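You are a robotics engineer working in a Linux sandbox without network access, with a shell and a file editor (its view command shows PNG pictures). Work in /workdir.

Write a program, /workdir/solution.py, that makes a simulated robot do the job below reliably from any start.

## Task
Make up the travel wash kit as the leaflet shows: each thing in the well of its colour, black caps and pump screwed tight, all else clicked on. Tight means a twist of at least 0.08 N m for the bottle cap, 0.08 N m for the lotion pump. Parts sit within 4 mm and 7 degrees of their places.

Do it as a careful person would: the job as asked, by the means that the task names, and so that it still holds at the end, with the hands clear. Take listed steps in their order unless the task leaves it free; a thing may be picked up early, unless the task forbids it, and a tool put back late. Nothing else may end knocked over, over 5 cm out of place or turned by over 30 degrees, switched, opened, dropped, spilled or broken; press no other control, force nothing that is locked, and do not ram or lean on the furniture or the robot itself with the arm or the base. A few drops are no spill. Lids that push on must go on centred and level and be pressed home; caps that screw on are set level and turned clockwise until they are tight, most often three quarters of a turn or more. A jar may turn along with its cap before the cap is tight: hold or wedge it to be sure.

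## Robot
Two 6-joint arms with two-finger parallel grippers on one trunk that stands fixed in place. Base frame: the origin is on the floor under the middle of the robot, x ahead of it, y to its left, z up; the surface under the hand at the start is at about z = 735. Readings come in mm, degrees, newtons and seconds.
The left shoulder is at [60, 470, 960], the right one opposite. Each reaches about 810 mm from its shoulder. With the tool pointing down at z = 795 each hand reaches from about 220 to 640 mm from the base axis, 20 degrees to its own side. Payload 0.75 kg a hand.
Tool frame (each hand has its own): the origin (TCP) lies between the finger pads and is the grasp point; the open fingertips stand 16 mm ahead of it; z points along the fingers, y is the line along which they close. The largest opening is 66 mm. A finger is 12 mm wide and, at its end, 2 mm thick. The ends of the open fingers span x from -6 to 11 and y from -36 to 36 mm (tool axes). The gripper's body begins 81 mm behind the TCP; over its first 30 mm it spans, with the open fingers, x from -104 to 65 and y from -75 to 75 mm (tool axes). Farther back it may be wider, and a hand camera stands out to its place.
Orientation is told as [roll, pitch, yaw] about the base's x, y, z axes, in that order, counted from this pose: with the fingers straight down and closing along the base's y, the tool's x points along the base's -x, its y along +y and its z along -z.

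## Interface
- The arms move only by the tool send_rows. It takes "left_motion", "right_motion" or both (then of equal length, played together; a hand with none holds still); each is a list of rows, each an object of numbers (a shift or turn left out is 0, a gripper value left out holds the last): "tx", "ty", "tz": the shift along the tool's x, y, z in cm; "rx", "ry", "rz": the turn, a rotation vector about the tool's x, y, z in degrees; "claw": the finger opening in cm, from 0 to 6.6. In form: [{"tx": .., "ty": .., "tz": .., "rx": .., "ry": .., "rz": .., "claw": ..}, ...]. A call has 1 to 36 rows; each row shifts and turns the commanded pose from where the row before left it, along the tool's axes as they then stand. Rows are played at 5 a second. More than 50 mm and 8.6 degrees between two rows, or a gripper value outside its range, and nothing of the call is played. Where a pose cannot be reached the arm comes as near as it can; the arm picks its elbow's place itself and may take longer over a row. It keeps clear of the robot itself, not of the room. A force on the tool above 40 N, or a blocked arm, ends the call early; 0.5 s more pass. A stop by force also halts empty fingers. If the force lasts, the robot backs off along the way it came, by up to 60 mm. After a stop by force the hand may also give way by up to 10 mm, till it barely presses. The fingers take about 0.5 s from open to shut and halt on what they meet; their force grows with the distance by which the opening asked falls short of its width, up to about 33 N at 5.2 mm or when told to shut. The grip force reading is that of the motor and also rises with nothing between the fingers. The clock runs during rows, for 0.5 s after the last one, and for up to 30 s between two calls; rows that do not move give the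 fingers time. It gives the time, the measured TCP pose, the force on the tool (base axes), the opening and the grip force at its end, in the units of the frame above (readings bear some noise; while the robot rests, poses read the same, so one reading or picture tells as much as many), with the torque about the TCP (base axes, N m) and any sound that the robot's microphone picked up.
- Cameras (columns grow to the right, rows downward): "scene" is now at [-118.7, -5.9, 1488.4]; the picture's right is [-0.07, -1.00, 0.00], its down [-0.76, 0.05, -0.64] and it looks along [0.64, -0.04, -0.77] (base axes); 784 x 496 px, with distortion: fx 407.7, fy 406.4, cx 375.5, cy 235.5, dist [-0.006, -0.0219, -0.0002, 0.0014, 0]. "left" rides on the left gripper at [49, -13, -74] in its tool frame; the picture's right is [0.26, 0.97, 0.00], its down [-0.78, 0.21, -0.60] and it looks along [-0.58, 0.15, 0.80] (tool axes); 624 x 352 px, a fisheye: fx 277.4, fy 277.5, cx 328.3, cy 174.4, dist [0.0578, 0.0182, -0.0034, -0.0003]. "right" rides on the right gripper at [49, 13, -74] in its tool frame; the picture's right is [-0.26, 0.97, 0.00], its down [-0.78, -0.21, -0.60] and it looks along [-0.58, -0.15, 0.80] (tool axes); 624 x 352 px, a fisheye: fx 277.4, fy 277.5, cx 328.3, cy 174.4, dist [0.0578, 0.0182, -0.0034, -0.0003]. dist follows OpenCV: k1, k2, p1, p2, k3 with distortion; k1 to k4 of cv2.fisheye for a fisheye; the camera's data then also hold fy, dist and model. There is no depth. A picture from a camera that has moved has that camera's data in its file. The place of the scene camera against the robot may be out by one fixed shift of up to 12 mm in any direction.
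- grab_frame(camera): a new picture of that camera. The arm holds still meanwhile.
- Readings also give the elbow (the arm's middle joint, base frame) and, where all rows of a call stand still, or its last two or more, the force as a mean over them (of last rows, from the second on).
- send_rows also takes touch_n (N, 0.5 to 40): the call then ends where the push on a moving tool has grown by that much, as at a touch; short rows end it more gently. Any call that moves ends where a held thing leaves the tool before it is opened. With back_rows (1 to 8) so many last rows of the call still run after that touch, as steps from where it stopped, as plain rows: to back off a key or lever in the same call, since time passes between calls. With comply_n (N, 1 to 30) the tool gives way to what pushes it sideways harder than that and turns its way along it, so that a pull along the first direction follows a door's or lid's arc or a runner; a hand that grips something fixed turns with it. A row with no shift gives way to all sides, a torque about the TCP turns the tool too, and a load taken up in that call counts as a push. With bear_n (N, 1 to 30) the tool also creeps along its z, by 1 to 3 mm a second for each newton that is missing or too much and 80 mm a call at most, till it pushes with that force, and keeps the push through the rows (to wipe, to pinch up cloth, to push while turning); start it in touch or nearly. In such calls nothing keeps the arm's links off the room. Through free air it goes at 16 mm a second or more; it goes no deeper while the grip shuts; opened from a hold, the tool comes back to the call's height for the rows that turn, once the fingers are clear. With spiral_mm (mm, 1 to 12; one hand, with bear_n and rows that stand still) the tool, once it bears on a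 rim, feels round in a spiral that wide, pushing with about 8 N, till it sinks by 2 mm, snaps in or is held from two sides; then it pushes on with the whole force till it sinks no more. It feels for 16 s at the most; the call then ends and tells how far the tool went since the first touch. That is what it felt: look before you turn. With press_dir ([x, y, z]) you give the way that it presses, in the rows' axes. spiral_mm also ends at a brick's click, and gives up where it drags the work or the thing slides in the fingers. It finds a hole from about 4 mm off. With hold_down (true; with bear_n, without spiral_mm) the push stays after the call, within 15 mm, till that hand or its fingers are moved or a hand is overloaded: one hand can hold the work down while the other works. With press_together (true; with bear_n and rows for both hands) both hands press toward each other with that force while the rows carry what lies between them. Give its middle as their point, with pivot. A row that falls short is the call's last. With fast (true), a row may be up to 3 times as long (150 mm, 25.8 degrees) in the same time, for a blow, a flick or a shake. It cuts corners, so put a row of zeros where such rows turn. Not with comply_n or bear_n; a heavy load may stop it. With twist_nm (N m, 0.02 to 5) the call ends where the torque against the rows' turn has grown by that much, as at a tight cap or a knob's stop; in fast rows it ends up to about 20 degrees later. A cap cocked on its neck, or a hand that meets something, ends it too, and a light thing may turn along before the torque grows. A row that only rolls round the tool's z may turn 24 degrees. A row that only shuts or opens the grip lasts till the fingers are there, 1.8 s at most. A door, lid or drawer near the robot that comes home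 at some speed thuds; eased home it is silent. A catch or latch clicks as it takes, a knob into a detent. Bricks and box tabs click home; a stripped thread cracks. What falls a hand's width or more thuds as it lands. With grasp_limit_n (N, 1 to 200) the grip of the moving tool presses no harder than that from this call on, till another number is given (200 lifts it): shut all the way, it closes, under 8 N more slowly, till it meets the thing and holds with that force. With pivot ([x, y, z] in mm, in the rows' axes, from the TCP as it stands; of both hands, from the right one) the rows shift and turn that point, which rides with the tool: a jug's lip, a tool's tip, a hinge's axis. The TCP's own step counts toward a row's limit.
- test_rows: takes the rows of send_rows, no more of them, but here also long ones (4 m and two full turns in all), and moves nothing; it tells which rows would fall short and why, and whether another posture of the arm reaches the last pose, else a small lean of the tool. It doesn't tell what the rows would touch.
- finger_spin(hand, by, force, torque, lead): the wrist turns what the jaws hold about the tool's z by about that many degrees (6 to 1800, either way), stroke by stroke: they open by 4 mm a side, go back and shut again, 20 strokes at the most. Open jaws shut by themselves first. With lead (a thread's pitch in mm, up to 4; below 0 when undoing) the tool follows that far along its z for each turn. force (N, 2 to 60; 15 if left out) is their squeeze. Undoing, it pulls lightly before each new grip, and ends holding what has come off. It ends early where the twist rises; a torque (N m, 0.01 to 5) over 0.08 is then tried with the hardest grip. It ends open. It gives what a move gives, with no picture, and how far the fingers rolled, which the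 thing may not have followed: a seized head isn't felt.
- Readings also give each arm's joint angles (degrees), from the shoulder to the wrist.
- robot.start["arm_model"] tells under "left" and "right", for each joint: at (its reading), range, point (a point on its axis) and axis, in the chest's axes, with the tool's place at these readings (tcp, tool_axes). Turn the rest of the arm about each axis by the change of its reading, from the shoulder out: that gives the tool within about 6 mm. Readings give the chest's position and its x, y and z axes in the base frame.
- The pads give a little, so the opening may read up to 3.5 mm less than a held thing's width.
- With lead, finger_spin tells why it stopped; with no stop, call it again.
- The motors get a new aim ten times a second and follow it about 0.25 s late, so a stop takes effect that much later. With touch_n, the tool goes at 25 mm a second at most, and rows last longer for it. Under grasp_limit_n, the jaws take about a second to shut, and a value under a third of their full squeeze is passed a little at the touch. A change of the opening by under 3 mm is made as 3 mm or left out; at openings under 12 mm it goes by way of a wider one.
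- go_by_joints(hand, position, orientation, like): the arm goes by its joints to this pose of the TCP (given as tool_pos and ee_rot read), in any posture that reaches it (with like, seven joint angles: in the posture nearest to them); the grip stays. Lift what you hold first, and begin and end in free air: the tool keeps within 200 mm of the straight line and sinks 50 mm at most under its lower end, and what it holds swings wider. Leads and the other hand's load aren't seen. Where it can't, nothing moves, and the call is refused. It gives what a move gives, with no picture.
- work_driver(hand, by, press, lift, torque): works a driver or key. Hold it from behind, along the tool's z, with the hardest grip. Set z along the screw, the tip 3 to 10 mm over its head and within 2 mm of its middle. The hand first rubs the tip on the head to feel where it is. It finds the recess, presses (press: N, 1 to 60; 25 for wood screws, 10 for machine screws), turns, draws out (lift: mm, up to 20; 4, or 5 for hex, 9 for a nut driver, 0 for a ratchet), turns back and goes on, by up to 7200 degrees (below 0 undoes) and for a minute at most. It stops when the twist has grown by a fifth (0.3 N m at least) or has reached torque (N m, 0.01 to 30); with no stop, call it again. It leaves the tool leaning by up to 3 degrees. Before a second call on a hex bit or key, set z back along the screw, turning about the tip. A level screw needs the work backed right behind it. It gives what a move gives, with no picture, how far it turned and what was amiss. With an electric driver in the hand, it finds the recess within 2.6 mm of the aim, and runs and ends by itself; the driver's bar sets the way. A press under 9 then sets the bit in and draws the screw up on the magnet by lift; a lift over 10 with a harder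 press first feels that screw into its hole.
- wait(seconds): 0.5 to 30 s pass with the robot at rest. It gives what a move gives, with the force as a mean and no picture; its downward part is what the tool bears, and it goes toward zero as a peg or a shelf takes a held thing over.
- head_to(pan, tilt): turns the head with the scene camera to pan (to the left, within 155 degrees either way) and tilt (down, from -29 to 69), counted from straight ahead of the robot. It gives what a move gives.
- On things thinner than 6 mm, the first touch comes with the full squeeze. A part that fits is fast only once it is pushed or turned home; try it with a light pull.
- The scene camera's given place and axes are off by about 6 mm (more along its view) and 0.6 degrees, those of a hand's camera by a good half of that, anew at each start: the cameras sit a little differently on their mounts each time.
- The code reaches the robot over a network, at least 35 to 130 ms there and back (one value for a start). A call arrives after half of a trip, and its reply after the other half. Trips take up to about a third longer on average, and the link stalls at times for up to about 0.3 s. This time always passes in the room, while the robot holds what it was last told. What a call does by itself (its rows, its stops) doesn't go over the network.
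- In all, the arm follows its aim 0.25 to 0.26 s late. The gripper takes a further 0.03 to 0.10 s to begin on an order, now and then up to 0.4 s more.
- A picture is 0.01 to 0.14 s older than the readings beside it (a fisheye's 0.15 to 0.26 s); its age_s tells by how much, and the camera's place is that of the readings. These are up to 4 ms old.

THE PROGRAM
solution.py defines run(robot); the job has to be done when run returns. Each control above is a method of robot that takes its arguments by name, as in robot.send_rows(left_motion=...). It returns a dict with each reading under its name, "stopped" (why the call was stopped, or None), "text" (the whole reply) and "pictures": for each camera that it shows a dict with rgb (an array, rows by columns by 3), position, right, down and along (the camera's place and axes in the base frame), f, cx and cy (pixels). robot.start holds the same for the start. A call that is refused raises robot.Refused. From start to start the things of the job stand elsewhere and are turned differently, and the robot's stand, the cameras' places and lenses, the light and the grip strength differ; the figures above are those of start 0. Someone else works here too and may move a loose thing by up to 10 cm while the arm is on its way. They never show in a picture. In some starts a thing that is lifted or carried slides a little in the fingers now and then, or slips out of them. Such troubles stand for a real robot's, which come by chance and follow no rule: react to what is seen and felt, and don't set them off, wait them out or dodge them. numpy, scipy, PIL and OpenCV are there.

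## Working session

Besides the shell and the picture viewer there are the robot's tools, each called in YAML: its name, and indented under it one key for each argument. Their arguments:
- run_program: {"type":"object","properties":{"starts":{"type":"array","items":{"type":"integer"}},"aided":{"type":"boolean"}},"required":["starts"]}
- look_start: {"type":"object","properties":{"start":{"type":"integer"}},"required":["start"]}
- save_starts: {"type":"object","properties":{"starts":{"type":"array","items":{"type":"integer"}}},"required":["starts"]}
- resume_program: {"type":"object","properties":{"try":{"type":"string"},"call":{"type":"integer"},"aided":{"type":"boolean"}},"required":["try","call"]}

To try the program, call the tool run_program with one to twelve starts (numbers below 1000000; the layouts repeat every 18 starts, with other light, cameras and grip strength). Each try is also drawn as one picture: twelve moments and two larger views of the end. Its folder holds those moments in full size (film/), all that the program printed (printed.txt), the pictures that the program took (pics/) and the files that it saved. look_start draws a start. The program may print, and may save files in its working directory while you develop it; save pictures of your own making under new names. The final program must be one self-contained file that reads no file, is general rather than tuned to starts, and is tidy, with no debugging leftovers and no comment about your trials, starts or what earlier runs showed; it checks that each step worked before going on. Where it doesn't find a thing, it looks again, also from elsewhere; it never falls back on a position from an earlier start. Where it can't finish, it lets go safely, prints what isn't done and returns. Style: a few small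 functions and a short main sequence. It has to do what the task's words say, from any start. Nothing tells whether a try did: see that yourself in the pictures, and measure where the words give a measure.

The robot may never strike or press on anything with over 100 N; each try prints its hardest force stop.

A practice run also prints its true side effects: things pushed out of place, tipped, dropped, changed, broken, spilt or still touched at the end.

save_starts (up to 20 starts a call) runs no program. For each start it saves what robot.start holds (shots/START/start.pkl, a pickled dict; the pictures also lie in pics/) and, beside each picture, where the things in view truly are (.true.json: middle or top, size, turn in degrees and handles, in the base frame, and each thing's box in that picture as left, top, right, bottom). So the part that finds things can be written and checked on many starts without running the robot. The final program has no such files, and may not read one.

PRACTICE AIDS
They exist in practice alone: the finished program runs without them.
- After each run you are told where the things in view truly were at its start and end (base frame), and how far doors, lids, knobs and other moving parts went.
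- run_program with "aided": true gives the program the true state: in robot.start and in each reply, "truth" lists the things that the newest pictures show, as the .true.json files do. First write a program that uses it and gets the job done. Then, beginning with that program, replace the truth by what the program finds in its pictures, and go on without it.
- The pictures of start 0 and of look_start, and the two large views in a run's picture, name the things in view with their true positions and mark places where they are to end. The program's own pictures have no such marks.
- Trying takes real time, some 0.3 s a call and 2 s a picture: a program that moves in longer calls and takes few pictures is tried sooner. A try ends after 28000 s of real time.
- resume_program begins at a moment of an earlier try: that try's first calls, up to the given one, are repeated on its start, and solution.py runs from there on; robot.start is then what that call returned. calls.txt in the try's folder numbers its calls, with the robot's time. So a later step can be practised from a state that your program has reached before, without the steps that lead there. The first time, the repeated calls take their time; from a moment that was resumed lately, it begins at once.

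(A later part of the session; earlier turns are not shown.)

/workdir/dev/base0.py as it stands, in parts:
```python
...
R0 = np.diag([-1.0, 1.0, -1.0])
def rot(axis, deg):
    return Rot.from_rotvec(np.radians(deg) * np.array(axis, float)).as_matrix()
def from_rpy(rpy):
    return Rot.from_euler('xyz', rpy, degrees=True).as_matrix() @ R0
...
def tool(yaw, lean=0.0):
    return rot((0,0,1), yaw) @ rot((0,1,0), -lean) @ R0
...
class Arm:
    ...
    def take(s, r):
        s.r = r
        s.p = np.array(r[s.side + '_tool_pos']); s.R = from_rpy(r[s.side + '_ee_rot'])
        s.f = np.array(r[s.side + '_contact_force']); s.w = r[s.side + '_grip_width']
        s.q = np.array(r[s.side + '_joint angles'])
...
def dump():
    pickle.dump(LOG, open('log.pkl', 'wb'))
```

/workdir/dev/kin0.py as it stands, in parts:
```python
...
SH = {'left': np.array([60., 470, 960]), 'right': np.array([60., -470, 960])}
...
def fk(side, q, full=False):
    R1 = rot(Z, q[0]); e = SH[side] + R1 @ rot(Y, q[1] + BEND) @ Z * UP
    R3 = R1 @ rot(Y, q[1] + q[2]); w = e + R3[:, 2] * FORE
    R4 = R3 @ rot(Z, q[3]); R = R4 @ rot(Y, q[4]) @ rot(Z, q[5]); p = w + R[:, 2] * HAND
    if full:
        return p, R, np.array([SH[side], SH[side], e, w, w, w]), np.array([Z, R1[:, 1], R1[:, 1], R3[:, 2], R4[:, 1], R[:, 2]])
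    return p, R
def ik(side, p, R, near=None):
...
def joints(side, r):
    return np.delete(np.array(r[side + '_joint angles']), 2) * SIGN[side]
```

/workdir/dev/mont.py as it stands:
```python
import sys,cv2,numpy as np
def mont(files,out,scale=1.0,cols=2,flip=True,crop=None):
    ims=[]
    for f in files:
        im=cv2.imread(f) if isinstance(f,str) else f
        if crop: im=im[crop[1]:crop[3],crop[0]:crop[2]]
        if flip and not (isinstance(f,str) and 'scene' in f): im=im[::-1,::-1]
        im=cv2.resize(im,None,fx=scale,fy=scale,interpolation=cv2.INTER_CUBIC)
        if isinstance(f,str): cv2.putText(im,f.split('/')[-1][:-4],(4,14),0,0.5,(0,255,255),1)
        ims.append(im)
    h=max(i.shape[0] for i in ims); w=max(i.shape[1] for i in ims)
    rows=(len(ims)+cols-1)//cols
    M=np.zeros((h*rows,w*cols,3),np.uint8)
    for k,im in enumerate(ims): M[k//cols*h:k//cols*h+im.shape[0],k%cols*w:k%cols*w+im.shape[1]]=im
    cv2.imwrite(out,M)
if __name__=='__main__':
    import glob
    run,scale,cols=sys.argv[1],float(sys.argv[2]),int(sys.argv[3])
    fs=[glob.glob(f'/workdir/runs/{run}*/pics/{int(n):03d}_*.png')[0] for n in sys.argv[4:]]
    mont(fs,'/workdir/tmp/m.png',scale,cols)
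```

```bash
cd /workdir; python3 -c "import matplotlib; print(matplotlib.__version__)"; python3 -c "import mujoco" ; pip list 2>/dev/null | head -30; cat > dev/a1.py <<'E'
import sys; sys.path.insert(0,'dev')
exec(open('dev/base0.py').read()); exec(open('dev/kin0.py').read())
np.set_printoptions(precision=2, suppress=True, linewidth=200)
for st in sys.argv[1:2]:
    LOG=pickle.load(open(f'runs/004_start{st}/log.pkl','rb'))
    prev={}
    for k,d in LOG:
        if k!='move' or d['side']!='left' or d['tag']=='view': continue
        s=d['side']; r=d['r']
        q=joints(s,r); p,R,O,Ax=fk(s,q,True)
        pm=np.array(r[s+'_tool_pos']); Rm=from_rpy(r[s+'_ee_rot'])
        qc=ik(s,d['cp'],d['cR'],q)
        dq=q-prev.get(s,q); prev[s]=q
        print(d['tag'][:4],'pe',np.round(pm-d['cp'],1),'dq',np.round(dq,1),'e',q-qc,r[s+'_contact_force'],r[s+'_moment'])
E
python3 dev/a1.py 1
```

```text
park pe [ 0.2 -1.5 -0.4] dq [0. 0. 0. 0. 0. 0.] e [ 0.05  0.49 -0.28 -0.4   0.19  0.05] [8.2, -4.9, 3.4] [0.0, 0.27, 0.04]
mid pe [ -0.1   0.7 -12.2] dq [-32.   46.3 -28.    2.  -32.4  -8.2] e [ 0.03  1.64 -0.29  0.05 -0.11 -0.34] [10.0, -10.6, -1.9] [0.19, 0.21, 0.05]
step pe [ -2.9   0.5 -10.7] dq [0.3 0.  0.1 0.3 0.3 0.6] e [-0.17  1.14  0.31 -0.15 -0.31 -0.24] [-0.2, -0.5, -5.1] [-0.26, -0.13, 0.0]
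step pe [-3.1  1.1 -7.2] dq [ 0.5  0.  -0.3  0.7  0.5  0.6] e [-0.17  0.64  0.51  0.05 -0.31 -0.14] [-4.8, 4.9, -4.5] [-0.28, -0.13, 0.02]
step pe [-2.8  0.7 -2.2] dq [ 0.6  0.  -0.7  0.1  0.8  0.6] e [-0.07  0.14  0.31 -0.35 -0.01 -0.04] [-6.4, 5.8, -2.6] [-0.24, -0.12, 0.04]
step pe [-2.5  0.3  1.8] dq [ 0.5 -0.1 -0.4  0.3  0.5  1. ] e [-0.07 -0.46  0.41 -0.55 -0.01  0.46] [-8.7, 8.9, -2.0] [-0.23, -0.11, 0.03]
step pe [-3.3 -0.2  2.5] dq [ 0.3  0.4 -0.4  0.8  0.4  0.1] e [-0.27 -0.56  0.51 -0.25 -0.11  0.06] [-8.7, 9.5, -1.3] [-0.27, -0.16, 0.03]
step pe [-2.9 -0.2  2.7] dq [ 0.5  0.4 -0.4  0.8  0.3  0.1] e [-0.27 -0.66  0.61  0.05 -0.31 -0.34] [-9.2, 9.0, -0.4] [-0.24, -0.13, 0.05]
step pe [-2.6  0.   2.8] dq [ 0.7  0.6 -0.7  0.   0.6  1.2] e [-0.07 -0.56  0.41 -0.45 -0.21  0.36] [-10.7, 8.8, -0.6] [-0.21, -0.09, 0.05]
step pe [-3.3 -0.3  2.3] dq [ 0.3  0.4 -0.1  0.8  0.2  0.1] e [-0.27 -0.66  0.81 -0.15 -0.51 -0.04] [-9.2, 9.7, -0.2] [-0.15, -0.07, 0.01]
step pe [-1.4  0.6  0.4] dq [-0.2  0.  -0.1 -0.8  0.   0. ] e [ 0.03 -0.16  0.21 -0.45 -0.01  0.46] [-5.0, 5.8, -0.3] [0.05, -0.04, 0.01]
step pe [ 0.6  1.9 -1.4] dq [-0.3  0.   0.  -0.1  0.  -0.2] e [ 0.23  0.34 -0.29 -0.05  0.49  0.76] [-0.5, 0.7, -0.2] [0.17, 0.08, -0.09]
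step pe [ 0.4  0.5 -5.2] dq [-0.6  0.   0.4 -0.8 -0.8 -0.9] e [ 0.13  0.84 -0.39 -0.35  0.19  0.36] [6.9, -8.2, 0.6] [0.25, 0.1, 0.0]
step pe [-0.3  0.2 -9.4] dq [-0.6  0.1  0.5 -0.2 -0.5 -0.6] e [ 0.03  1.44 -0.39 -0.05  0.19  0.26] [8.9, -9.0, -1.0] [0.22, 0.13, 0.01]
step pe [  1.    1.4 -11.7] dq [-0.4 -0.1  0.2 -0.3 -0.1 -0.3] e [ 0.13  1.84 -0.69  0.15  0.59  0.46] [9.3, -11.4, -2.0] [0.15, 0.05, -0.09]
step pe [  0.5   1.  -11.2] dq [-0.5 -0.7  0.7 -0.8 -0.8 -0.8] e [ 0.13  1.64 -0.49 -0.15  0.29  0.16] [10.3, -10.3, -1.7] [0.26, 0.12, 0.0]
step pe [ -0.    1.2 -11.6] dq [-0.5 -0.4  0.5 -0.4 -0.5 -0.2] e [ 0.13  1.74 -0.49 -0.05  0.29  0.46] [10.0, -9.7, -1.4] [0.23, 0.1, -0.06]
step pe [  0.4   1.3 -11.6] dq [-0.6 -0.5  0.4 -0.2 -0.4 -1. ] e [ 0.03  1.74 -0.59  0.25  0.39 -0.04] [10.2, -11.5, -2.0] [0.24, 0.14, -0.05]
step pe [  0.9   1.2 -11.3] dq [-0.4 -0.6  0.6 -0.6 -0.6 -0.2] e [ 0.13  1.64 -0.49  0.15  0.29  0.26] [9.0, -10.6, -1.2] [0.25, 0.15, -0.05]
step pe [  0.8   0.8 -11.3] dq [-0.5 -0.4  0.5 -0.8 -0.6 -0.5] e [ 0.13  1.74 -0.49 -0.15  0.19  0.26] [9.8, -9.7, -1.4] [0.24, 0.09, -0.01]
step pe [ -0.1   0.7 -11.2] dq [ 0.   0.   0.1  0.5 -0.1 -0.2] e [-0.02  1.59 -0.24  0.2  -0.06 -0.09] [7.6, -8.2, -2.5] [0.05, 0.07, 0.03]
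step pe [ -1.5  -0.1 -10.6] dq [ 0.  -0.1  0.   0.   0.   0. ] e [-0.17  1.34 -0.09  0.05 -0.21 -0.24] [6.3, -9.2, -1.6] [0.14, 0.12, 0.05]
step pe [ -1.3   0.1 -10. ] dq [ 0.3  0.   0.  -0.1  0.   0.3] e [-0.02  1.19  0.06 -0.2  -0.36 -0.09] [4.0, -5.9, -2.6] [-0.07, -0.15, -0.03]
step pe [-3.3 -0.9  2.7] dq [ 2.3  0.6 -1.7  2.4  2.1  2.4] e [-0.22 -0.71  0.86 -0.3  -0.76 -0.19] [-8.6, 9.7, -0.5] [-0.25, -0.11, 0.01]
step pe [-2.6 -0.3  2.8] dq [ 0.2  0.2 -0.4  0.1  0.5  0.1] e [-0.12 -0.61  0.56 -0.3  -0.36 -0.19] [-7.3, 6.3, 0.0] [-0.09, -0.04, 0.02]
step pe [-2.9 -0.3  2.6] dq [ 0.1  0.1 -0.1  0.   0.1  0.2] e [-0.12 -0.61  0.56 -0.4  -0.36 -0.09] [-8.5, 9.5, -0.8] [-0.22, -0.09, -0.01]
step pe [-3.  -0.4  3.2] dq [ 0.1  0.1 -0.1  0.   0.1  0. ] e [-0.12 -0.61  0.56 -0.5  -0.36 -0.19] [-6.9, 6.1, 0.2] [-0.08, 0.01, 0.02]
step pe [-2.1  0.3  2.7] dq [ 0.2  0.1 -0.2  0.   0.3  0.8] e [-0.02 -0.61  0.46 -0.6  -0.16  0.51] [-9.5, 9.9, -1.0] [-0.22, -0.15, 0.01]
step pe [-3.1  0.2  3. ] dq [ 0.1  0.1 -0.1  0.1  0.2  0. ] e [-0.02 -0.61  0.46 -0.6  -0.06  0.41] [-9.6, 9.1, -0.5] [-0.07, -0.05, 0.01]
step pe [-3.   0.3  3. ] dq [ 0.   0.   0.   0.6  0.  -0.1] e [-0.12 -0.71  0.56 -0.1  -0.16  0.21] [-8.0, 8.8, 0.9] [-0.08, 0.06, -0.01]
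park pe [ 1.8 -0.9 -1.8] dq [ 29.9 -46.5  30.   -4.6  29.2   5.6] e [ 0.35  0.49  0.02 -0.6  -0.51  0.55] [9.6, -3.9, 2.3] [-0.03, -0.24, -0.01]Traceback (most recent call last):
  File "<string>", line 1, in <module>
    import matplotlib; print(matplotlib.__version__)
    ^^^^^^^^^^^^^^^^^
ModuleNotFoundError: No module named 'matplotlib'
```

```bash
cd /workdir; cat > dev/cam0.py <<'E'
class View:
    def __init__(s, pic):
        s.rgb = np.asarray(pic['rgb']); s.h, s.w = s.rgb.shape[:2]
        s.p = np.array(pic['position'], float)
        M = np.column_stack([pic['right'], pic['down'], pic['along']]); U, _, V = np.linalg.svd(M); s.R = U @ V
        s.f = np.array([pic['f'], pic['fy']]); s.c = np.array([pic['cx'], pic['cy']]); s.k = np.array(pic['dist'], float); s.fish = pic['model'] == 'fisheye'
    def pix(s, P):
        return s.pix_local((np.asarray(P, float) - s.p) @ s.R)
    def pix_local(s, C):
        k = s.k
        if s.fish:
            r = np.hypot(C[..., 0], C[..., 1]) + 1e-9; t = np.arctan2(r, C[..., 2]); t2 = np.minimum(t * t, 3)
            xy = C[..., :2] * (t * (1 + t2 * (k[0] + t2 * (k[1] + t2 * (k[2] + t2 * k[3])))) / r)[..., None]
        else:
            x, y = C[..., 0] / C[..., 2], C[..., 1] / C[..., 2]; r2 = x * x + y * y; g = 1 + r2 * (k[0] + r2 * (k[1] + r2 * k[4]))
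            xy = np.stack([x * g + 2 * k[2] * x * y + k[3] * (r2 + 2 * x * x), y * g + k[2] * (r2 + 2 * y * y) + 2 * k[3] * x * y], -1)
        return xy * s.f + s.c
    def sample(s, uv, img=None):
        img = s.rgb if img is None else img
        return cv2.remap(img, uv[..., 0].astype(np.float32), uv[..., 1].astype(np.float32), cv2.INTER_LINEAR)
E
cat > dev/a2.py <<'E'
import sys; sys.path.insert(0,'dev')
for f in ('base0','kin0','cam0'): exec(open(f'dev/{f}.py').read())
from mont import mont
ims=[]
for st in (0,1):
    LOG=pickle.load(open(f'runs/004_start{st}/log.pkl','rb'))
    pics=[list(d['pictures'].values())[0] for k,d in LOG if k=='pic']
    t=[t for t in LOG[0][1]['truth'] if 'caddy' in t['name']][0]
    c=np.array(t['centre']); Rc=rot(Z,t['yaw'])
    for p in pics[0::3][:12]:
        v=View(p)
        u,w=np.meshgrid(np.arange(-150,150,.8),np.arange(100,-100,-.8))
        P=c+np.stack([u,w,u*0+16],-1)@Rc.T
        ims.append(v.sample(v.pix(P))[:,:,::-1].copy())
mont(ims[:16],'tmp/m.png',1,4,False)
E
python3 dev/a2.py
```

```text
(no output)
```

View /workdir/tmp/m.png

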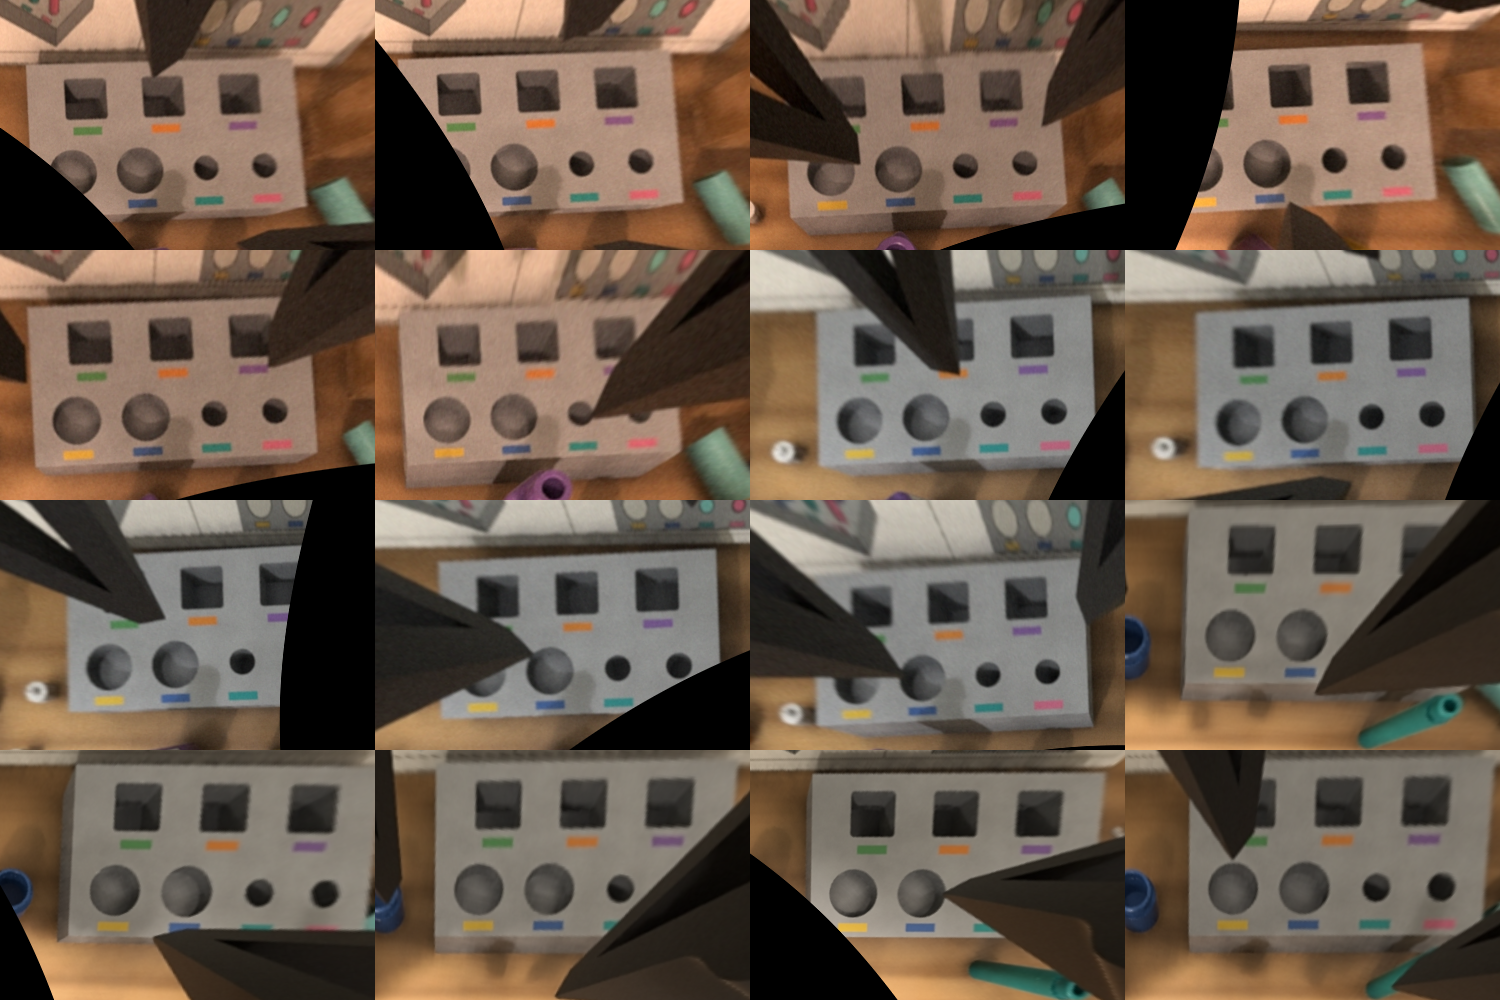

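```bash
cd /workdir; cat > dev/fit0.py <<'E'
from scipy.optimize import least_squares
def circle(c, r, n):
    a = np.arange(n) * 2 * np.pi / n
    d = np.stack([np.cos(a), np.sin(a), 0 * a], 1)
    return np.array(c) + r * d, d
def rect(c, w, h, step, cut=2.):
    P, N = [], []
    for sg in (1, -1):
        for (a, b, ax) in ((w, h, 0), (h, w, 1)):
            n = max(1, int(round((a - 2 * cut) / step)) + 1)
            for t in (np.linspace(-a / 2 + cut, a / 2 - cut, n) if n > 1 else [0.]):
                p = np.zeros(3); p[ax] = t; p[1 - ax] = sg * b / 2; m = np.zeros(3); m[1 - ax] = sg
                P.append(p + c); N.append(m)
    return np.array(P), np.array(N)
def caddy_edges(g):
    out = []
    out.append((*rect(np.zeros(3), 230, 130, 6), 0))
    for i in range(3):
        u = g[i]
        P, N = rect(np.zeros(3), 36, 36, 5, 5); out.append((P + N * (g[4] - 36) / 2 + [u, g[3], 0], N, 1))
        P, N = rect(np.zeros(3), 24, 6, 4, 2.5); out.append((P + N * ([g[5] - 24, g[6] - 6, 0]) / 2 + [u, g[7], 0], N, 2))
    for i in range(4):
        out.append((*circle([g[8 + i], g[12], 0], g[13 + i] / 2, 24 if i < 2 else 16), 1))
        P, N = rect(np.zeros(3), 24, 6, 4, 2.5); out.append((P + N * ([g[5] - 24, g[6] - 6, 0]) / 2 + [g[8 + i], g[17], 0], N, 2))
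    return np.vstack([o[0] for o in out]), np.vstack([o[1] for o in out]), np.concatenate([[o[2]] * len(o[0]) for o in out])
G0 = np.array([-65, 0, 65, 33, 36, 24, 6, 6, -82, -26, 30, 82, -28, 40, 40, 22, 22, -56.])
def frame2(v, P, N):
    T = np.cross(Z, N) if N.ndim == 2 else None
    return T
def normals(v, P, T, N):
    uv = v.pix(P); t = v.pix(P + T * .2) - uv; t /= np.linalg.norm(t, axis=1, keepdims=True)
    n = np.stack([t[:, 1], -t[:, 0]], 1); n *= np.sign(np.sum(n * (v.pix(P + N * .2) - uv), 1))[:, None]
    return uv, t, n
def measure(v, uv, t, n, rng, L):
    s = np.arange(-rng - 2, rng + 2.01, .5)
    pts = uv[:, None] + s[None, :, None] * n[:, None]
    prof = sum(v.sample(pts + k * t[:, None], L) for k in (-1, 0, 1)) / 3
    g = np.linalg.norm(prof[:, 4:] - prof[:, :-4], axis=2); s = s[2:-2]
    sc = g * np.exp(-.5 * (s / rng) ** 2); sc[:, :2] = 0; sc[:, -2:] = 0
    sc[:, 1:-1] *= (g[:, 1:-1] >= g[:, 2:]) & (g[:, 1:-1] >= g[:, :-2])
    i = np.clip(sc.argmax(1), 1, len(s) - 2); r = np.arange(len(i))
    a, b, c = g[r, i - 1], g[r, i], g[r, i + 1]
    d = s[i] + .25 * (a - c) / np.minimum(a - 2 * b + c, -1e-6)
    ok = (sc[r, i] > 3) & (uv > 6).all(1) & (uv < [v.w - 6, v.h - 6]).all(1)
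    return d, ok
def moved(v0p, v0R, x):
    return v0p + x[:3], Rot.from_rotvec(np.radians(x[3:6])).as_matrix() @ v0R
E
cat > dev/a3.py <<'E'
import sys; sys.path.insert(0,'dev')
for f in ('base0','kin0','cam0','fit0'): exec(open(f'dev/{f}.py').read())
from mont import mont
np.set_printoptions(precision=2, suppress=True, linewidth=200)
DATA=[]; ims=[]
def fitview(v,c,Rc,g,coarse=True):
    P0,N0,K=caddy_edges(g); P=c+P0@Rc.T; N=N0@Rc.T; T=np.cross(Z,N)
    L=cv2.GaussianBlur(v.rgb.astype(np.float32),(0,0),.6)
    dark=cv2.dilate(v.mask,np.ones((9,9),np.uint8))
    if coarse:
        u,w=np.meshgrid(np.arange(-160,160,1.),np.arange(-110,110,1.))
        uv=v.pix(c+np.stack([u,w,u*0],-1)@Rc.T); top=v.sample(uv,L); ok=v.sample(uv,255-dark)>250
        gx=np.linalg.norm(cv2.Sobel(top,-1,1,0),axis=2)*ok; gy=np.linalg.norm(cv2.Sobel(top,-1,0,1),axis=2)*ok
        gx=cv2.GaussianBlur(np.minimum(gx,80),(0,0),1.);gy=cv2.GaussianBlur(np.minimum(gy,80),(0,0),1.)
        best=(0,)
        sh=np.stack(np.meshgrid(np.arange(-30,31),np.arange(-30,31)),-1).reshape(-1,2)
        for sc in (.92,.95,.975,1,1.025,1.05,1.08):
            for a in (-3,-1.5,0,1.5,3):
                Q=(P0@rot(Z,a).T*sc)[K>0][::2]; n=np.abs(N0[K>0][::2])
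                ij=np.round(Q[None,:,:2]+[160,110]+sh[:,None]).astype(int); ij=np.clip(ij,0,[319,219])
                s=(gx[ij[...,1],ij[...,0]]*n[:,0]+gy[ij[...,1],ij[...,0]]*n[:,1]).sum(1)
                if s.max()>best[0]: best=(s.max(),sc,a,sh[s.argmax()])
        Q=c+(P0@rot(Z,best[2]).T*best[1]+[*best[3],0])@Rc.T; uv=v.pix(Q); p0,R_0=v.p.copy(),v.R.copy()
        def f(x):
            v.p,v.R=moved(p0,R_0,x); return (v.pix(P)-uv).ravel()
        f(least_squares(f,np.zeros(6)).x)
    for rng in (6,4,3,2,2):
        uv,t,n=normals(v,P,T,N); d,ok=measure(v,uv,t,n,rng,L); ok&=v.sample(uv[None],dark)[0]==0
        tg=uv+d[:,None]*n; p0,R_0=v.p.copy(),v.R.copy()
        def f(x):
            v.p,v.R=moved(p0,R_0,x); return np.sum((v.pix(P)-tg)*n,1)[ok]
        r=f(least_squares(f,np.zeros(6),loss='cauchy',f_scale=rng/6).x)
    return tg,n,ok,r
g=G0
for st in (0,1,2,5):
    LOG=pickle.load(open(f'runs/004_start{st}/log.pkl','rb'))
    t=[t for t in LOG[0][1]['truth'] if 'caddy' in t['name']][0]
    c=np.array(t['centre'])+[0,0,16]; Rc=rot(Z,t['yaw'])
    for side in ('left','right'):
        S=[(LOG[i-1][1],d['pictures'][side]) for i,(k,d) in enumerate(LOG) if k=='pic' and side in d['pictures']]
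        mx=np.percentile([p['rgb'].max(2) for m,p in S],90,axis=0)
        mask=cv2.morphologyEx((mx<75).astype(np.uint8)*255,cv2.MORPH_CLOSE,np.ones((25,25),np.uint8))
        for m,p in S:
            v=View(p); v.mask=mask; v.p0,v.R0=v.p.copy(),v.R.copy(); v.m=m; v.st=st; v.side=side; v.cc=c; v.Rc=Rc
            v.fit=fitview(v,c,Rc,g); DATA.append(v)
for it in range(4):
    good=[v for v in DATA if np.mean(np.abs(v.fit[3])<1)>.7]
    def f(g):
        P0=caddy_edges(g)[0]
        return np.concatenate([np.sum((v.pix(v.cc+P0@v.Rc.T)-v.fit[0])*v.fit[1],1)[v.fit[2]] for v in good])
    # eliminate the poses by projecting their columns out
    def full(g):
        P0=caddy_edges(g)[0]; out=[]
        for v in good:
            r=np.sum((v.pix(v.cc+P0@v.Rc.T)-v.fit[0])*v.fit[1],1)[v.fit[2]]*v.wt
            out.append(r-v.Q@(v.Q.T@r))
        return np.concatenate(out)
    P0=caddy_edges(g)[0]
    for v in good:
        v.wt=1/np.sqrt(1+(v.fit[3]/(.7 if it<2 else .35))**2); p0,R_0=v.p,v.R; J=[]
        b=v.pix(v.cc+P0@v.Rc.T)
        for k in range(6):
            v.p,v.R=moved(p0,R_0,np.eye(6)[k]*.01); J.append(np.sum((v.pix(v.cc+P0@v.Rc.T)-b)*v.fit[1],1)[v.fit[2]]*v.wt)
        v.p,v.R=p0,R_0; v.Q=np.linalg.qr(np.array(J).T)[0]
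    g=least_squares(full,g).x; print(len(good),g)
    for v in DATA: v.fit=fitview(v,v.cc,v.Rc,g,it<2)
    print(np.median([np.median(np.abs(v.fit[3])) for v in DATA]))
pickle.dump([{k:x for k,x in v.__dict__.items() if k not in('rgb','mask','Q','wt')} for v in DATA],open('tmp/poses.pkl','wb'))
for v in DATA[:32:2]:
    print(v.st,v.side,v.fit[2].sum(),round(np.mean(np.abs(v.fit[3])<.7),2),'dp',v.p-v.p0,'dr',np.degrees(Rot.from_matrix(v.R@v.R0.T).as_rotvec()))
E
time python3 dev/a3.py
```

```text
122 [-65.82   0.01  65.92  33.83  35.13  23.84   6.73   6.25 -80.34 -24.28  31.74  81.86 -28.85  39.19  39.05  20.76  20.72 -56.67]
0.10513506801336334
127 [-65.85   0.1   66.01  33.92  35.12  23.8    6.78   6.27 -79.91 -23.96  32.01  81.95 -28.95  38.97  38.97  20.73  20.71 -56.72]
0.08867672799742005
128 [-65.86   0.11  66.02  33.92  35.13  23.8    6.78   6.27 -79.89 -23.94  32.03  81.96 -28.96  38.97  38.97  20.73  20.71 -56.72]
0.08751885475561139
128 [-65.86   0.11  66.02  33.92  35.13  23.79   6.78   6.27 -79.89 -23.94  32.03  81.96 -28.97  38.97  38.97  20.73  20.71 -56.72]
0.08741435331732825
0 left 313 0.99 dp [ 1.79 -4.55  2.26] dr [-1.03 -2.19 -2.72]
0 left 325 0.99 dp [1.02 0.04 1.64] dr [-1.05 -1.72 -2.92]
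0 left 299 0.99 dp [ 1.11 -0.36  0.46] dr [-1.5  -1.03 -3.24]
0 left 312 0.95 dp [-1.41  1.03  3.3 ] dr [-0.58 -1.11 -3.29]
0 left 353 0.99 dp [ 2.71 -3.8   2.28] dr [-0.91 -2.63 -2.36]
0 left 340 0.99 dp [ 3.38 -0.08  1.38] dr [-0.41 -2.78 -2.02]
0 left 343 1.0 dp [0.27 1.84 1.67] dr [-1.26 -0.85 -3.28]
0 left 335 0.99 dp [ 1.59 -0.48  0.14] dr [-1.5  -0.7  -3.28]
0 right 302 0.98 dp [-4.93  8.6   3.23] dr [ 2.17 -0.34 -1.48]
0 right 312 0.97 dp [-4.95  8.53  1.28] dr [ 1.63 -0.83 -1.86]
0 right 266 0.99 dp [-2.09  7.07  2.59] dr [ 1.9  -0.87 -1.65]
0 right 326 1.0 dp [-0.28  7.11  1.46] dr [ 1.41 -0.82 -1.9 ]
0 right 240 0.98 dp [-5.44  7.2   2.25] dr [ 1.44 -0.79 -1.97]
0 right 358 0.97 dp [-5.01  7.94  0.38] dr [ 1.6  -1.25 -1.84]
0 right 345 1.0 dp [-5.31  6.59  0.92] dr [ 1.47 -0.95 -1.87]
0 right 307 0.99 dp [-0.67  4.84  2.84] dr [ 1.11 -0.95 -2.26]
real	3m16.136s
user	3m1.607s
sys	0m16.817s
```

```bash
cd /workdir
cat > dev/a4.py <<'E'
import sys; sys.path.insert(0,'dev')
for f in ('base0','kin0','cam0','fit0'): exec(open(f'dev/{f}.py').read())
np.set_printoptions(precision=2, suppress=True, linewidth=200)
D=pickle.load(open('tmp/poses.pkl','rb'))
def rv(R): return np.degrees(Rot.from_matrix(R).as_rotvec())
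for model in ('off','off+g','off+g+b'):
  print(model)
  for st in (0,1,2,5):
    for side in ('left','right'):
        S=[d for d in D if d['st']==st and d['side']==side]
        for d in S:
            r=d['m']['r']; d['tp']=np.array(r[side+'_tool_pos']); d['tR']=from_rpy(r[side+'_ee_rot']); d['q']=joints(side,r)
            p,R,d['O'],d['A']=fk(side,d['q'],True)
            O,A=d['O'],d['A']
            ms=[(O[1]+O[2])/2,(O[2]+O[3])/2,(O[3]+p)/2]; w=[1,1,1.]
            d['g']=np.array([sum(np.cross(m-O[j],-Z*9.81*ww)@A[j]/1000 for k,(m,ww) in enumerate(zip(ms,w)) if k>=(0,0,1,2,2,2)[j]) for j in range(6)])
            d['e']=d['q']-ik(side,d['m']['cp'],d['m']['cR'],d['q'])
        me=np.mean([d['e'] for d in S],0)
        def f(x):
            out=[]
            for d in S:
                dq=x[:6].copy()
                if 'g' in model: dq+=x[15:21]*d['g']
                if 'b' in model: dq+=x[21:27]*(d['e']-me)
                p0,R_0=fk(side,d['q']); p1,R1=fk(side,d['q']+dq)
                lp=R_0.T@(d['p0']-p0); lR=R_0.T@d['R0']
                cp=p1+R1@(lp+x[6:9]); cR=R1@Rot.from_rotvec(np.radians(x[9:12])).as_matrix()@lR
                Rz=rot(Z,x[14]); tp=d['cc']+Rz@(d['p']-d['cc'])+[x[12],x[13],0]; tR=Rz@d['R']
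                pt=np.array([0,0,100.])
                out+= [(cp+cR@pt)-(tp+tR@pt), rv(cR@tR.T)*3]
            return np.concatenate(out+[x[:6]/3*.4,x[6:9]/3*.4,x[9:12]/.4*.4,x[12:15]/.3*.4,x[15:]*.2])
        s=least_squares(f,np.zeros(27)); r=s.fun[:len(S)*6].reshape(-1,6); x=s.x
        print(st,side[0],'rms',r.std(0)/[1,1,1,3,3,3],'off',x[:6],'mnt',x[6:9], *(('g',x[16:21]) if 'g' in model else ()),*(('b',x[21:27]) if 'b' in model else ()))
E
python3 dev/a4.py
```

```text
off
0 l rms [0.35 0.56 0.44 0.05 0.11 0.06] off [-0.38 -0.7   0.8  -0.29 -2.08  2.71] mnt [-3.84  1.08  1.54]
0 r rms [0.32 0.42 0.57 0.06 0.12 0.08] off [ 0.41 -0.52  0.55  0.32 -1.68  1.52] mnt [-3.13 -0.12 -0.76]
1 l rms [ 4.5  12.55  1.53  0.6   0.69  0.57] off [ 0.02 -1.1  -2.78 -0.69  7.58 -3.  ] mnt [-0.1  -0.33 17.63]
1 r rms [0.54 0.62 0.8  0.07 0.13 0.08] off [-1.45 -0.73  0.37  4.71 -0.52  3.01] mnt [ 3.77 -1.47  0.55]
2 l rms [0.41 0.63 0.46 0.07 0.11 0.11] off [ 1.12 -0.79  0.41 -4.4  -0.8  -2.25] mnt [ 2.99 -1.4  -1.59]
2 r rms [0.33 0.64 0.62 0.06 0.09 0.06] off [ 1.89 -0.44  0.96 -2.99 -3.23  4.56] mnt [-1.9  -2.99  4.52]
5 l rms [0.34 0.33 0.58 0.09 0.1  0.04] off [-0.12  0.54 -0.83  1.04  1.39 -1.34] mnt [ 2.94  1.18 -0.64]
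5 r rms [0.22 0.18 0.2  0.05 0.09 0.03] off [ 0.01  0.11  0.03 -0.16 -0.18  0.27] mnt [-6.33 -1.86  1.3 ]
off+g
0 l rms [0.3  0.48 0.28 0.11 0.1  0.06] off [-0.38 -1.27 -0.88 -0.34 -2.08  2.81] mnt [-3.98  1.26  2.5 ] g [ 0.03  0.45  0.55 -0.4   0.  ]
0 r rms [0.32 0.4  0.46 0.07 0.11 0.06] off [ 0.43 -1.14  0.9   0.31 -1.65  1.56] mnt [-3.16 -0.3   0.18] g [ 0.04 -0.04  0.89 -0.16  0.  ]
1 l rms [ 4.8  11.55  2.57  0.82  0.73  0.64] off [  0.1   -1.63 -14.07  -0.68   7.4   -3.04] mnt [-0.31 -1.72 23.19] g [-0.05  2.69  7.52  0.88  0.  ]
1 r rms [0.59 0.56 0.62 0.1  0.1  0.1 ] off [-1.48 -1.84  0.46  4.69 -0.44  3.01] mnt [ 3.58 -1.32  2.49] g [0.08 0.05 1.59 0.09 0.  ]
2 l rms [0.44 0.6  0.46 0.07 0.11 0.09] off [ 1.12 -1.31  0.34 -4.4  -0.85 -2.27] mnt [ 2.91 -1.32 -0.47] g [0.03 0.05 0.6  0.28 0.  ]
2 r rms [0.34 0.57 0.35 0.07 0.08 0.04] off [ 1.92 -1.21  1.27 -3.04 -3.13  4.54] mnt [-1.92 -3.2   5.49] g [ 0.07 -0.03  0.68 -0.35  0.  ]
5 l rms [0.37 0.34 0.35 0.11 0.11 0.04] off [-0.1   1.18 -1.37  1.01  1.39 -1.26] mnt [ 2.94  1.12 -1.47] g [-0.05  0.09 -0.02 -0.03  0.  ]
5 r rms [0.2  0.2  0.2  0.04 0.09 0.03] off [ 0.01  0.25 -0.26 -0.16 -0.14  0.27] mnt [-6.34 -1.9   1.1 ] g [-0.01  0.07 -0.07 -0.22  0.  ]
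off+g+b
0 l rms [0.29 0.47 0.27 0.11 0.1  0.07] off [-0.38 -1.22 -0.92 -0.35 -2.06  2.82] mnt [-3.98  1.33  2.42] g [ 0.02  0.47  0.55 -0.54  0.  ] b [ 0.01 -0.    0.04 -0.03  0.16  0.  ]
0 r rms [0.28 0.34 0.39 0.06 0.1  0.07] off [ 0.42 -1.34  1.18  0.35 -1.63  1.5 ] mnt [-3.36 -0.37  0.89] g [ 0.05 -0.08  0.66  0.02  0.  ] b [-0.2  -0.03 -0.07 -0.12 -0.05 -0.13]
1 l rms [ 4.97 10.71  2.57  0.83  0.71  0.79] off [  0.43  -0.68 -15.23  -1.18   7.09  -1.81] mnt [ 2.82 -1.55 17.35] g [-0.06  2.81 10.14  0.33 -0.  ] b [ 3.49  0.18  0.76 -1.15  0.66  0.06]
1 r rms [0.56 0.56 0.58 0.09 0.12 0.1 ] off [-1.51 -1.92  0.15  4.73 -0.46  2.95] mnt [ 3.63 -1.14  2.16] g [ 0.09  0.12  1.58 -0.03 -0.  ] b [-0.07  0.06  0.14 -0.07  0.23  0.09]
2 l rms [0.44 0.59 0.45 0.06 0.11 0.07] off [ 1.12 -1.25  0.28 -4.42 -0.87 -2.26] mnt [ 2.97 -1.36 -0.75] g [ 0.03  0.06  0.63  0.29 -0.  ] b [ 0.06  0.   -0.03  0.01 -0.01  0.09]
2 r rms [0.36 0.52 0.34 0.08 0.08 0.04] off [ 1.91 -1.14  1.34 -3.03 -3.2   4.5 ] mnt [-1.84 -3.14  5.47] g [ 0.06 -0.05  0.66 -0.06  0.  ] b [ 0.   -0.01  0.02 -0.04 -0.3  -0.06]
5 l rms [0.34 0.33 0.33 0.11 0.11 0.04] off [-0.09  1.26 -1.44  0.98  1.44 -1.24] mnt [ 2.91  1.1  -1.49] g [-0.06  0.1  -0.08 -0.17 -0.  ] b [ 0.02 -0.04 -0.11 -0.02 -0.08 -0.02]
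5 r rms [0.2  0.2  0.18 0.04 0.09 0.02] off [ 0.01  0.22 -0.24 -0.16 -0.15  0.27] mnt [-6.31 -1.88  0.98] g [-0.01  0.06 -0.22 -0.2   0.  ] b [ 0.02  0.01  0.01  0.1   0.   -0.02]
```

```bash
cd /workdir
cat > dev/e3.py <<'E'
def run(robot):
    A = {s: Arm(robot, s) for s in ('left', 'right')}
    T = {t['name']: t for t in robot.start['truth']}
    c = np.array(T['wash kit caddy']['centre'])
    rng = np.random.default_rng(int(abs(c[0] * 7 + c[1])))
    LOG.append(('start', robot.start))
    def go(a, p, R, tag, still=3, claw=None):
        rows = a.rows(p, R) + [{}] * still
        if claw is not None: rows[0]['claw'] = claw / 10
        r = robot.send_rows(**{a.side + '_motion': rows}); a.take(r)
        LOG.append(('move', dict(side=a.side, tag=tag, cp=a.cp.copy(), cR=a.cR.copy(), r={k: v for k, v in r.items() if k not in ('text', 'truth')})))
        if r['stopped']: print(tag, r['stopped'])
    def pic(side, tag): LOG.append(('pic', dict(robot.grab_frame(camera=side), tag=tag)))
    def park(a):
        sg = 1 if a.side == 'left' else -1
        go(a, (280, sg * 400, 1020), tool(-sg * 20), 'park')
    def azim(side, p): return np.degrees(np.arctan2(*(np.array(p) - SH[side])[[1, 0]]))
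    for a in A.values(): park(a)
    pic('scene', 'scene')
    for side, a in A.items():
        n = 0
        while n < 8:
            p = c + rng.uniform([-130, -130, 115], [20, 130, 200])
            R = rot(Z, azim(side, p) + rng.uniform(-25, 25)) @ rot(Y, -rng.uniform(0, 40)) @ R0
            R = R @ rot(Z, rng.uniform(-60, 60))
            q = ik(side, p, R)
            if q is None or q[2] < 35 or q[4] < 15: continue
            cam = p + R @ [49, 0, -74]; al = R @ [-.58, .15 if side == 'left' else -.15, .8]
            v = c + [0, 0, 16] - cam
            if v @ al / np.linalg.norm(v) < np.cos(np.radians(22)): continue
            if (p + R @ [65, 0, -81])[2] < 880: continue
            n += 1
            go(a, p, R, 'view'); pic(side, 'caddy')
        p = c + [20, 90 if side == 'left' else -60, 150]
        for w in (66, 50, 34, 20, 8, 0, 66):
            go(a, p, tool(-15 if side == 'left' else 15, 35), 'finger', 5, w); pic(side, 'finger')
        things = [(t['name'], np.array(t['centre']), t['foot_top_z'][1]) for t in robot.start['truth'][1:]]
        if abs(c[0] - 459) < 1: things += [('head', np.array([515, -345, 800]), 835), ('tube', np.array([400, -245, 746]), 760)]
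        for name, m, top in things:
            if (m[1] > 30) != (side == 'left'): continue
            go(a, np.r_[a.cp[:2], 900], tool(azim(side, a.cp)), 'up', 0)
            up = True
            for dz, lean, dy, back in ((30, 0, 0, 20), (30, 25, 35, 0), (30, 25, -35, 0)):
                R = tool(azim(side, m) + dy, lean); p = np.r_[m[:2], max(top + dz, 805 if lean else 790)] - R[:, 2] * [1, 1, 0] * 30 + R[:, 0] * back * .3
                low = [p + R @ [x, y, z] for x, y, z in ((65, 75, -81), (65, -75, -81), (65, 0, -81), (60, 0, -60), (0, 36, 16), (0, -36, 16), (0, 60, -40), (0, -60, -40))]
                p[2] += max([0] + [t[2] + 28 - l[2] for t in things for l in low if np.linalg.norm(l[:2] - t[1][:2]) < 60])
                q = ik(side, p, R)
                if q is None or q[2] < 25: continue
                if up: go(a, np.r_[p[:2], 900], R, 'over', 0); up = False
                go(a, p, R, name); pic(side, name)
        go(a, np.r_[a.cp[:2], 920], a.cR, 'up', 0)
        park(a)
    L, R = A['left'], A['right']
    go(R, (380, -110, 950), tool(0), 'show'); go(L, (400, 90, 1040), tool(-90, 45), 'see'); pic('left', 'hand'); pic('scene', 'hand')
    go(R, (380, -110, 950), tool(90), 'show'); pic('left', 'hand'); pic('scene', 'hand')
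    park(L); park(R)
    dump()
E
cat dev/base0.py dev/kin0.py dev/e3.py > solution.py
```

```text
(no output)
```

run_program:
  starts: [0,1,6]
  aided: true

```text
start 0: the program ran to its end; ended at 275 s after 212 calls; force stops 0; side effects: none; picture: runs/005_start0/film.png
truly, at the start (base frame, mm): wash kit caddy middle [459.0, -71.0, 751.0], turned -89.0 degrees; shampoo bottle middle [376.0, 338.0, 774.0], turned 157.0 degrees; conditioner bottle middle [396.0, 172.0, 774.0], turned -65.0 degrees; lotion bottle middle [341.0, -44.0, 774.0], turned -143.0 degrees; day cream pot middle [336.0, -131.0, 750.0], turned 9.0 degrees; night cream pot middle [274.0, -157.0, 750.0], turned 88.0 degrees; toothbrush handle middle [251.0, -304.0, 770.0], turned -58.0 degrees; lip balm middle [265.0, -1.0, 766.0], turned 93.0 degrees; bottle nozzle middle [348.0, 114.0, 743.0], turned -118.0 degrees; bottle cap middle [531.0, 309.0, 747.0], turned 20.0 degrees; bottle nozzle middle [411.0, 96.0, 743.0], turned 122.0 degrees; bottle cap middle [335.0, 167.0, 747.0], turned -128.0 degrees; pot lid middle [296.0, 273.0, 740.0], turned 49.0 degrees; pot lid middle [575.0, 207.0, 740.0], turned 82.0 degrees; lotion pump middle [298.0, -332.0, 750.0], turned -87.0 degrees; pump cover middle [404.0, -314.0, 747.0], turned -77.0 degrees
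truly, at the end (base frame, mm): wash kit caddy middle [459.0, -71.0, 751.0], turned -89.0 degrees; shampoo bottle middle [376.0, 338.0, 774.0], turned 157.0 degrees; conditioner bottle middle [396.0, 172.0, 774.0], turned -65.0 degrees; lotion bottle middle [341.0, -44.0, 774.0], turned -143.0 degrees; day cream pot middle [336.0, -131.0, 750.0], turned 9.0 degrees; night cream pot middle [274.0, -157.0, 750.0], turned 88.0 degrees; toothbrush handle middle [251.0, -304.0, 770.0], turned -58.0 degrees; lip balm middle [265.0, -1.0, 766.0], turned 93.0 degrees; bottle nozzle middle [348.0, 114.0, 743.0], turned -118.0 degrees; bottle nozzle middle [411.0, 96.0, 743.0], turned 122.0 degrees; bottle cap middle [335.0, 167.0, 747.0], turned -128.0 degrees; pot lid middle [296.0, 273.0, 740.0], turned 49.0 degrees; pot lid middle [575.0, 207.0, 740.0], turned 82.0 degrees; lotion pump middle [298.0, -332.0, 750.0], turned -87.0 degrees; pump cover middle [404.0, -314.0, 747.0], turned -77.0 degrees; toothbrush head middle [480.0, -323.0, 809.0], turned -90.0 degrees

start 1: the program ran to its end; ended at 255 s after 196 calls; force stops 5, the hardest at 110 N; side effects: roller refill0 tipped; roller refill0 was pushed out of place; picture: runs/005_start1/film.png
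truly, at the start (base frame, mm): wash kit caddy middle [511.0, -44.0, 751.0], turned -90.0 degrees; shampoo bottle middle [504.0, 317.0, 774.0], turned 142.0 degrees; conditioner bottle middle [349.0, 48.0, 774.0], turned -59.0 degrees; lotion bottle middle [363.0, 168.0, 774.0], turned -29.0 degrees; day cream pot middle [402.0, -312.0, 750.0], turned -11.0 degrees; night cream pot middle [484.0, 119.0, 750.0], turned 162.0 degrees; toothbrush handle middle [413.0, -99.0, 770.0], turned -157.0 degrees; lip balm middle [334.0, -184.0, 766.0], turned 27.0 degrees; bottle nozzle middle [454.0, 276.0, 743.0], turned 176.0 degrees; bottle cap middle [515.0, 207.0, 747.0], turned 149.0 degrees; bottle nozzle middle [603.0, 334.0, 743.0], turned 97.0 degrees; bottle cap middle [456.0, 191.0, 747.0], turned 60.0 degrees; pot lid middle [433.0, 334.0, 740.0], turned 174.0 degrees; pot lid middle [362.0, 307.0, 740.0], turned 32.0 degrees; lotion pump middle [509.0, -219.0, 750.0], turned -143.0 degrees; pump cover middle [343.0, -109.0, 747.0], turned 18.0 degrees
truly, at the end (base frame, mm): wash kit caddy middle [511.0, -44.0, 751.0], turned -90.0 degrees; shampoo bottle middle [531.0, 364.0, 752.0], turned 145.0 degrees; conditioner bottle middle [299.0, -34.0, 774.0], turned -105.0 degrees; lotion bottle middle [387.0, 142.0, 752.0], turned -141.0 degrees; day cream pot middle [402.0, -312.0, 750.0], turned -11.0 degrees; night cream pot middle [484.0, 119.0, 750.0], turned 162.0 degrees; toothbrush handle middle [413.0, -99.0, 770.0], turned -157.0 degrees; lip balm middle [334.0, -184.0, 766.0], turned 27.0 degrees; bottle nozzle middle [466.0, 275.0, 744.0], turned 152.0 degrees; bottle cap middle [515.0, 207.0, 747.0], turned 149.0 degrees; bottle nozzle middle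 [603.0, 334.0, 743.0], turned 97.0 degrees; bottle cap middle [456.0, 191.0, 747.0], turned 60.0 degrees; pot lid middle [433.0, 334.0, 740.0], turned 174.0 degrees; pot lid middle [362.0, 307.0, 740.0], turned 32.0 degrees; lotion pump middle [509.0, -219.0, 750.0], turned -143.0 degrees; pump cover middle [343.0, -109.0, 747.0], turned 18.0 degrees
lotion bottle stopped in row 4 (left hand): the force on the tool passed its limit at 42 N (the readings are from after the stop); the commanded pose is now the measured one
bottle nozzle stopped in row 5 (left hand): the force on the tool passed its limit at 43 N (the readings are from after the stop); the commanded pose is now the measured one
bottle cap stopped in row 4 (left hand): the force on the tool passed its limit at 67 N (the readings are from after the stop); the commanded pose is now the measured one
pot lid stopped in row 5 (left hand): the force on the tool passed its limit at 68 N (the readings are from after the stop); the commanded pose is now the measured one
pot lid stopped in row 4 (left hand): the force on the tool passed its limit at 110 N (the readings are from after the stop); the commanded pose is now the measured one

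start 6: the program ran to its end; ended at 257 s after 196 calls; force stops 2, the hardest at 67 N; side effects: none; picture: runs/005_start6/film.png
truly, at the start (base frame, mm): wash kit caddy middle [501.0, 5.0, 751.0], turned -95.0 degrees; shampoo bottle middle [384.0, 6.0, 774.0], turned -78.0 degrees; conditioner bottle middle [594.0, 333.0, 774.0], turned 26.0 degrees; lotion bottle middle [311.0, 200.0, 774.0], turned -42.0 degrees; day cream pot middle [305.0, 97.0, 750.0], turned -72.0 degrees; night cream pot middle [371.0, -163.0, 750.0], turned 91.0 degrees; toothbrush handle middle [401.0, -242.0, 770.0], turned -147.0 degrees; lip balm middle [388.0, -69.0, 766.0], turned -133.0 degrees; bottle nozzle middle [396.0, 275.0, 743.0], turned -64.0 degrees; bottle cap middle [328.0, -33.0, 747.0], turned 55.0 degrees; bottle nozzle middle [472.0, 229.0, 743.0], turned 96.0 degrees; bottle cap middle [365.0, 66.0, 747.0], turned -78.0 degrees; pot lid middle [396.0, 349.0, 740.0], turned 44.0 degrees; pot lid middle [531.0, 180.0, 740.0], turned -139.0 degrees; lotion pump middle [444.0, -171.0, 750.0], turned 121.0 degrees; pump cover middle [309.0, -231.0, 747.0], turned 45.0 degrees
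truly, at the end (base frame, mm): wash kit caddy middle [501.0, 5.0, 751.0], turned -95.0 degrees; shampoo bottle middle [386.0, 6.0, 774.0], turned -80.0 degrees; conditioner bottle middle [594.0, 333.0, 774.0], turned 26.0 degrees; lotion bottle middle [311.0, 200.0, 774.0], turned -42.0 degrees; day cream pot middle [305.0, 97.0, 750.0], turned -72.0 degrees; night cream pot middle [375.0, -168.0, 750.0], turned 91.0 degrees; toothbrush handle middle [417.0, -275.0, 745.0], turned -154.0 degrees; lip balm middle [377.0, -40.0, 745.0], turned 122.0 degrees; bottle nozzle middle [396.0, 275.0, 743.0], turned -64.0 degrees; bottle cap middle [328.0, -33.0, 747.0], turned 55.0 degrees; bottle nozzle middle [472.0, 229.0, 743.0], turned 96.0 degrees; bottle cap middle [365.0, 66.0, 747.0], turned -78.0 degrees; pot lid middle [396.0, 349.0, 740.0], turned 44.0 degrees; pot lid middle [531.0, 180.0, 740.0], turned -139.0 degrees; lotion pump middle [476.0, -126.0, 757.0], turned 18.0 degrees; pump cover middle [309.0, -231.0, 747.0], turned 45.0 degrees
toothbrush handle stopped in row 4 (right hand): the force on the tool passed its limit at 46 N (the readings are from after the stop); the commanded pose is now the measured one
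bottle cap stopped in row 3 (right hand): the force on the tool passed its limit at 67 N (the readings are from after the stop); the commanded pose is now the measured one
```

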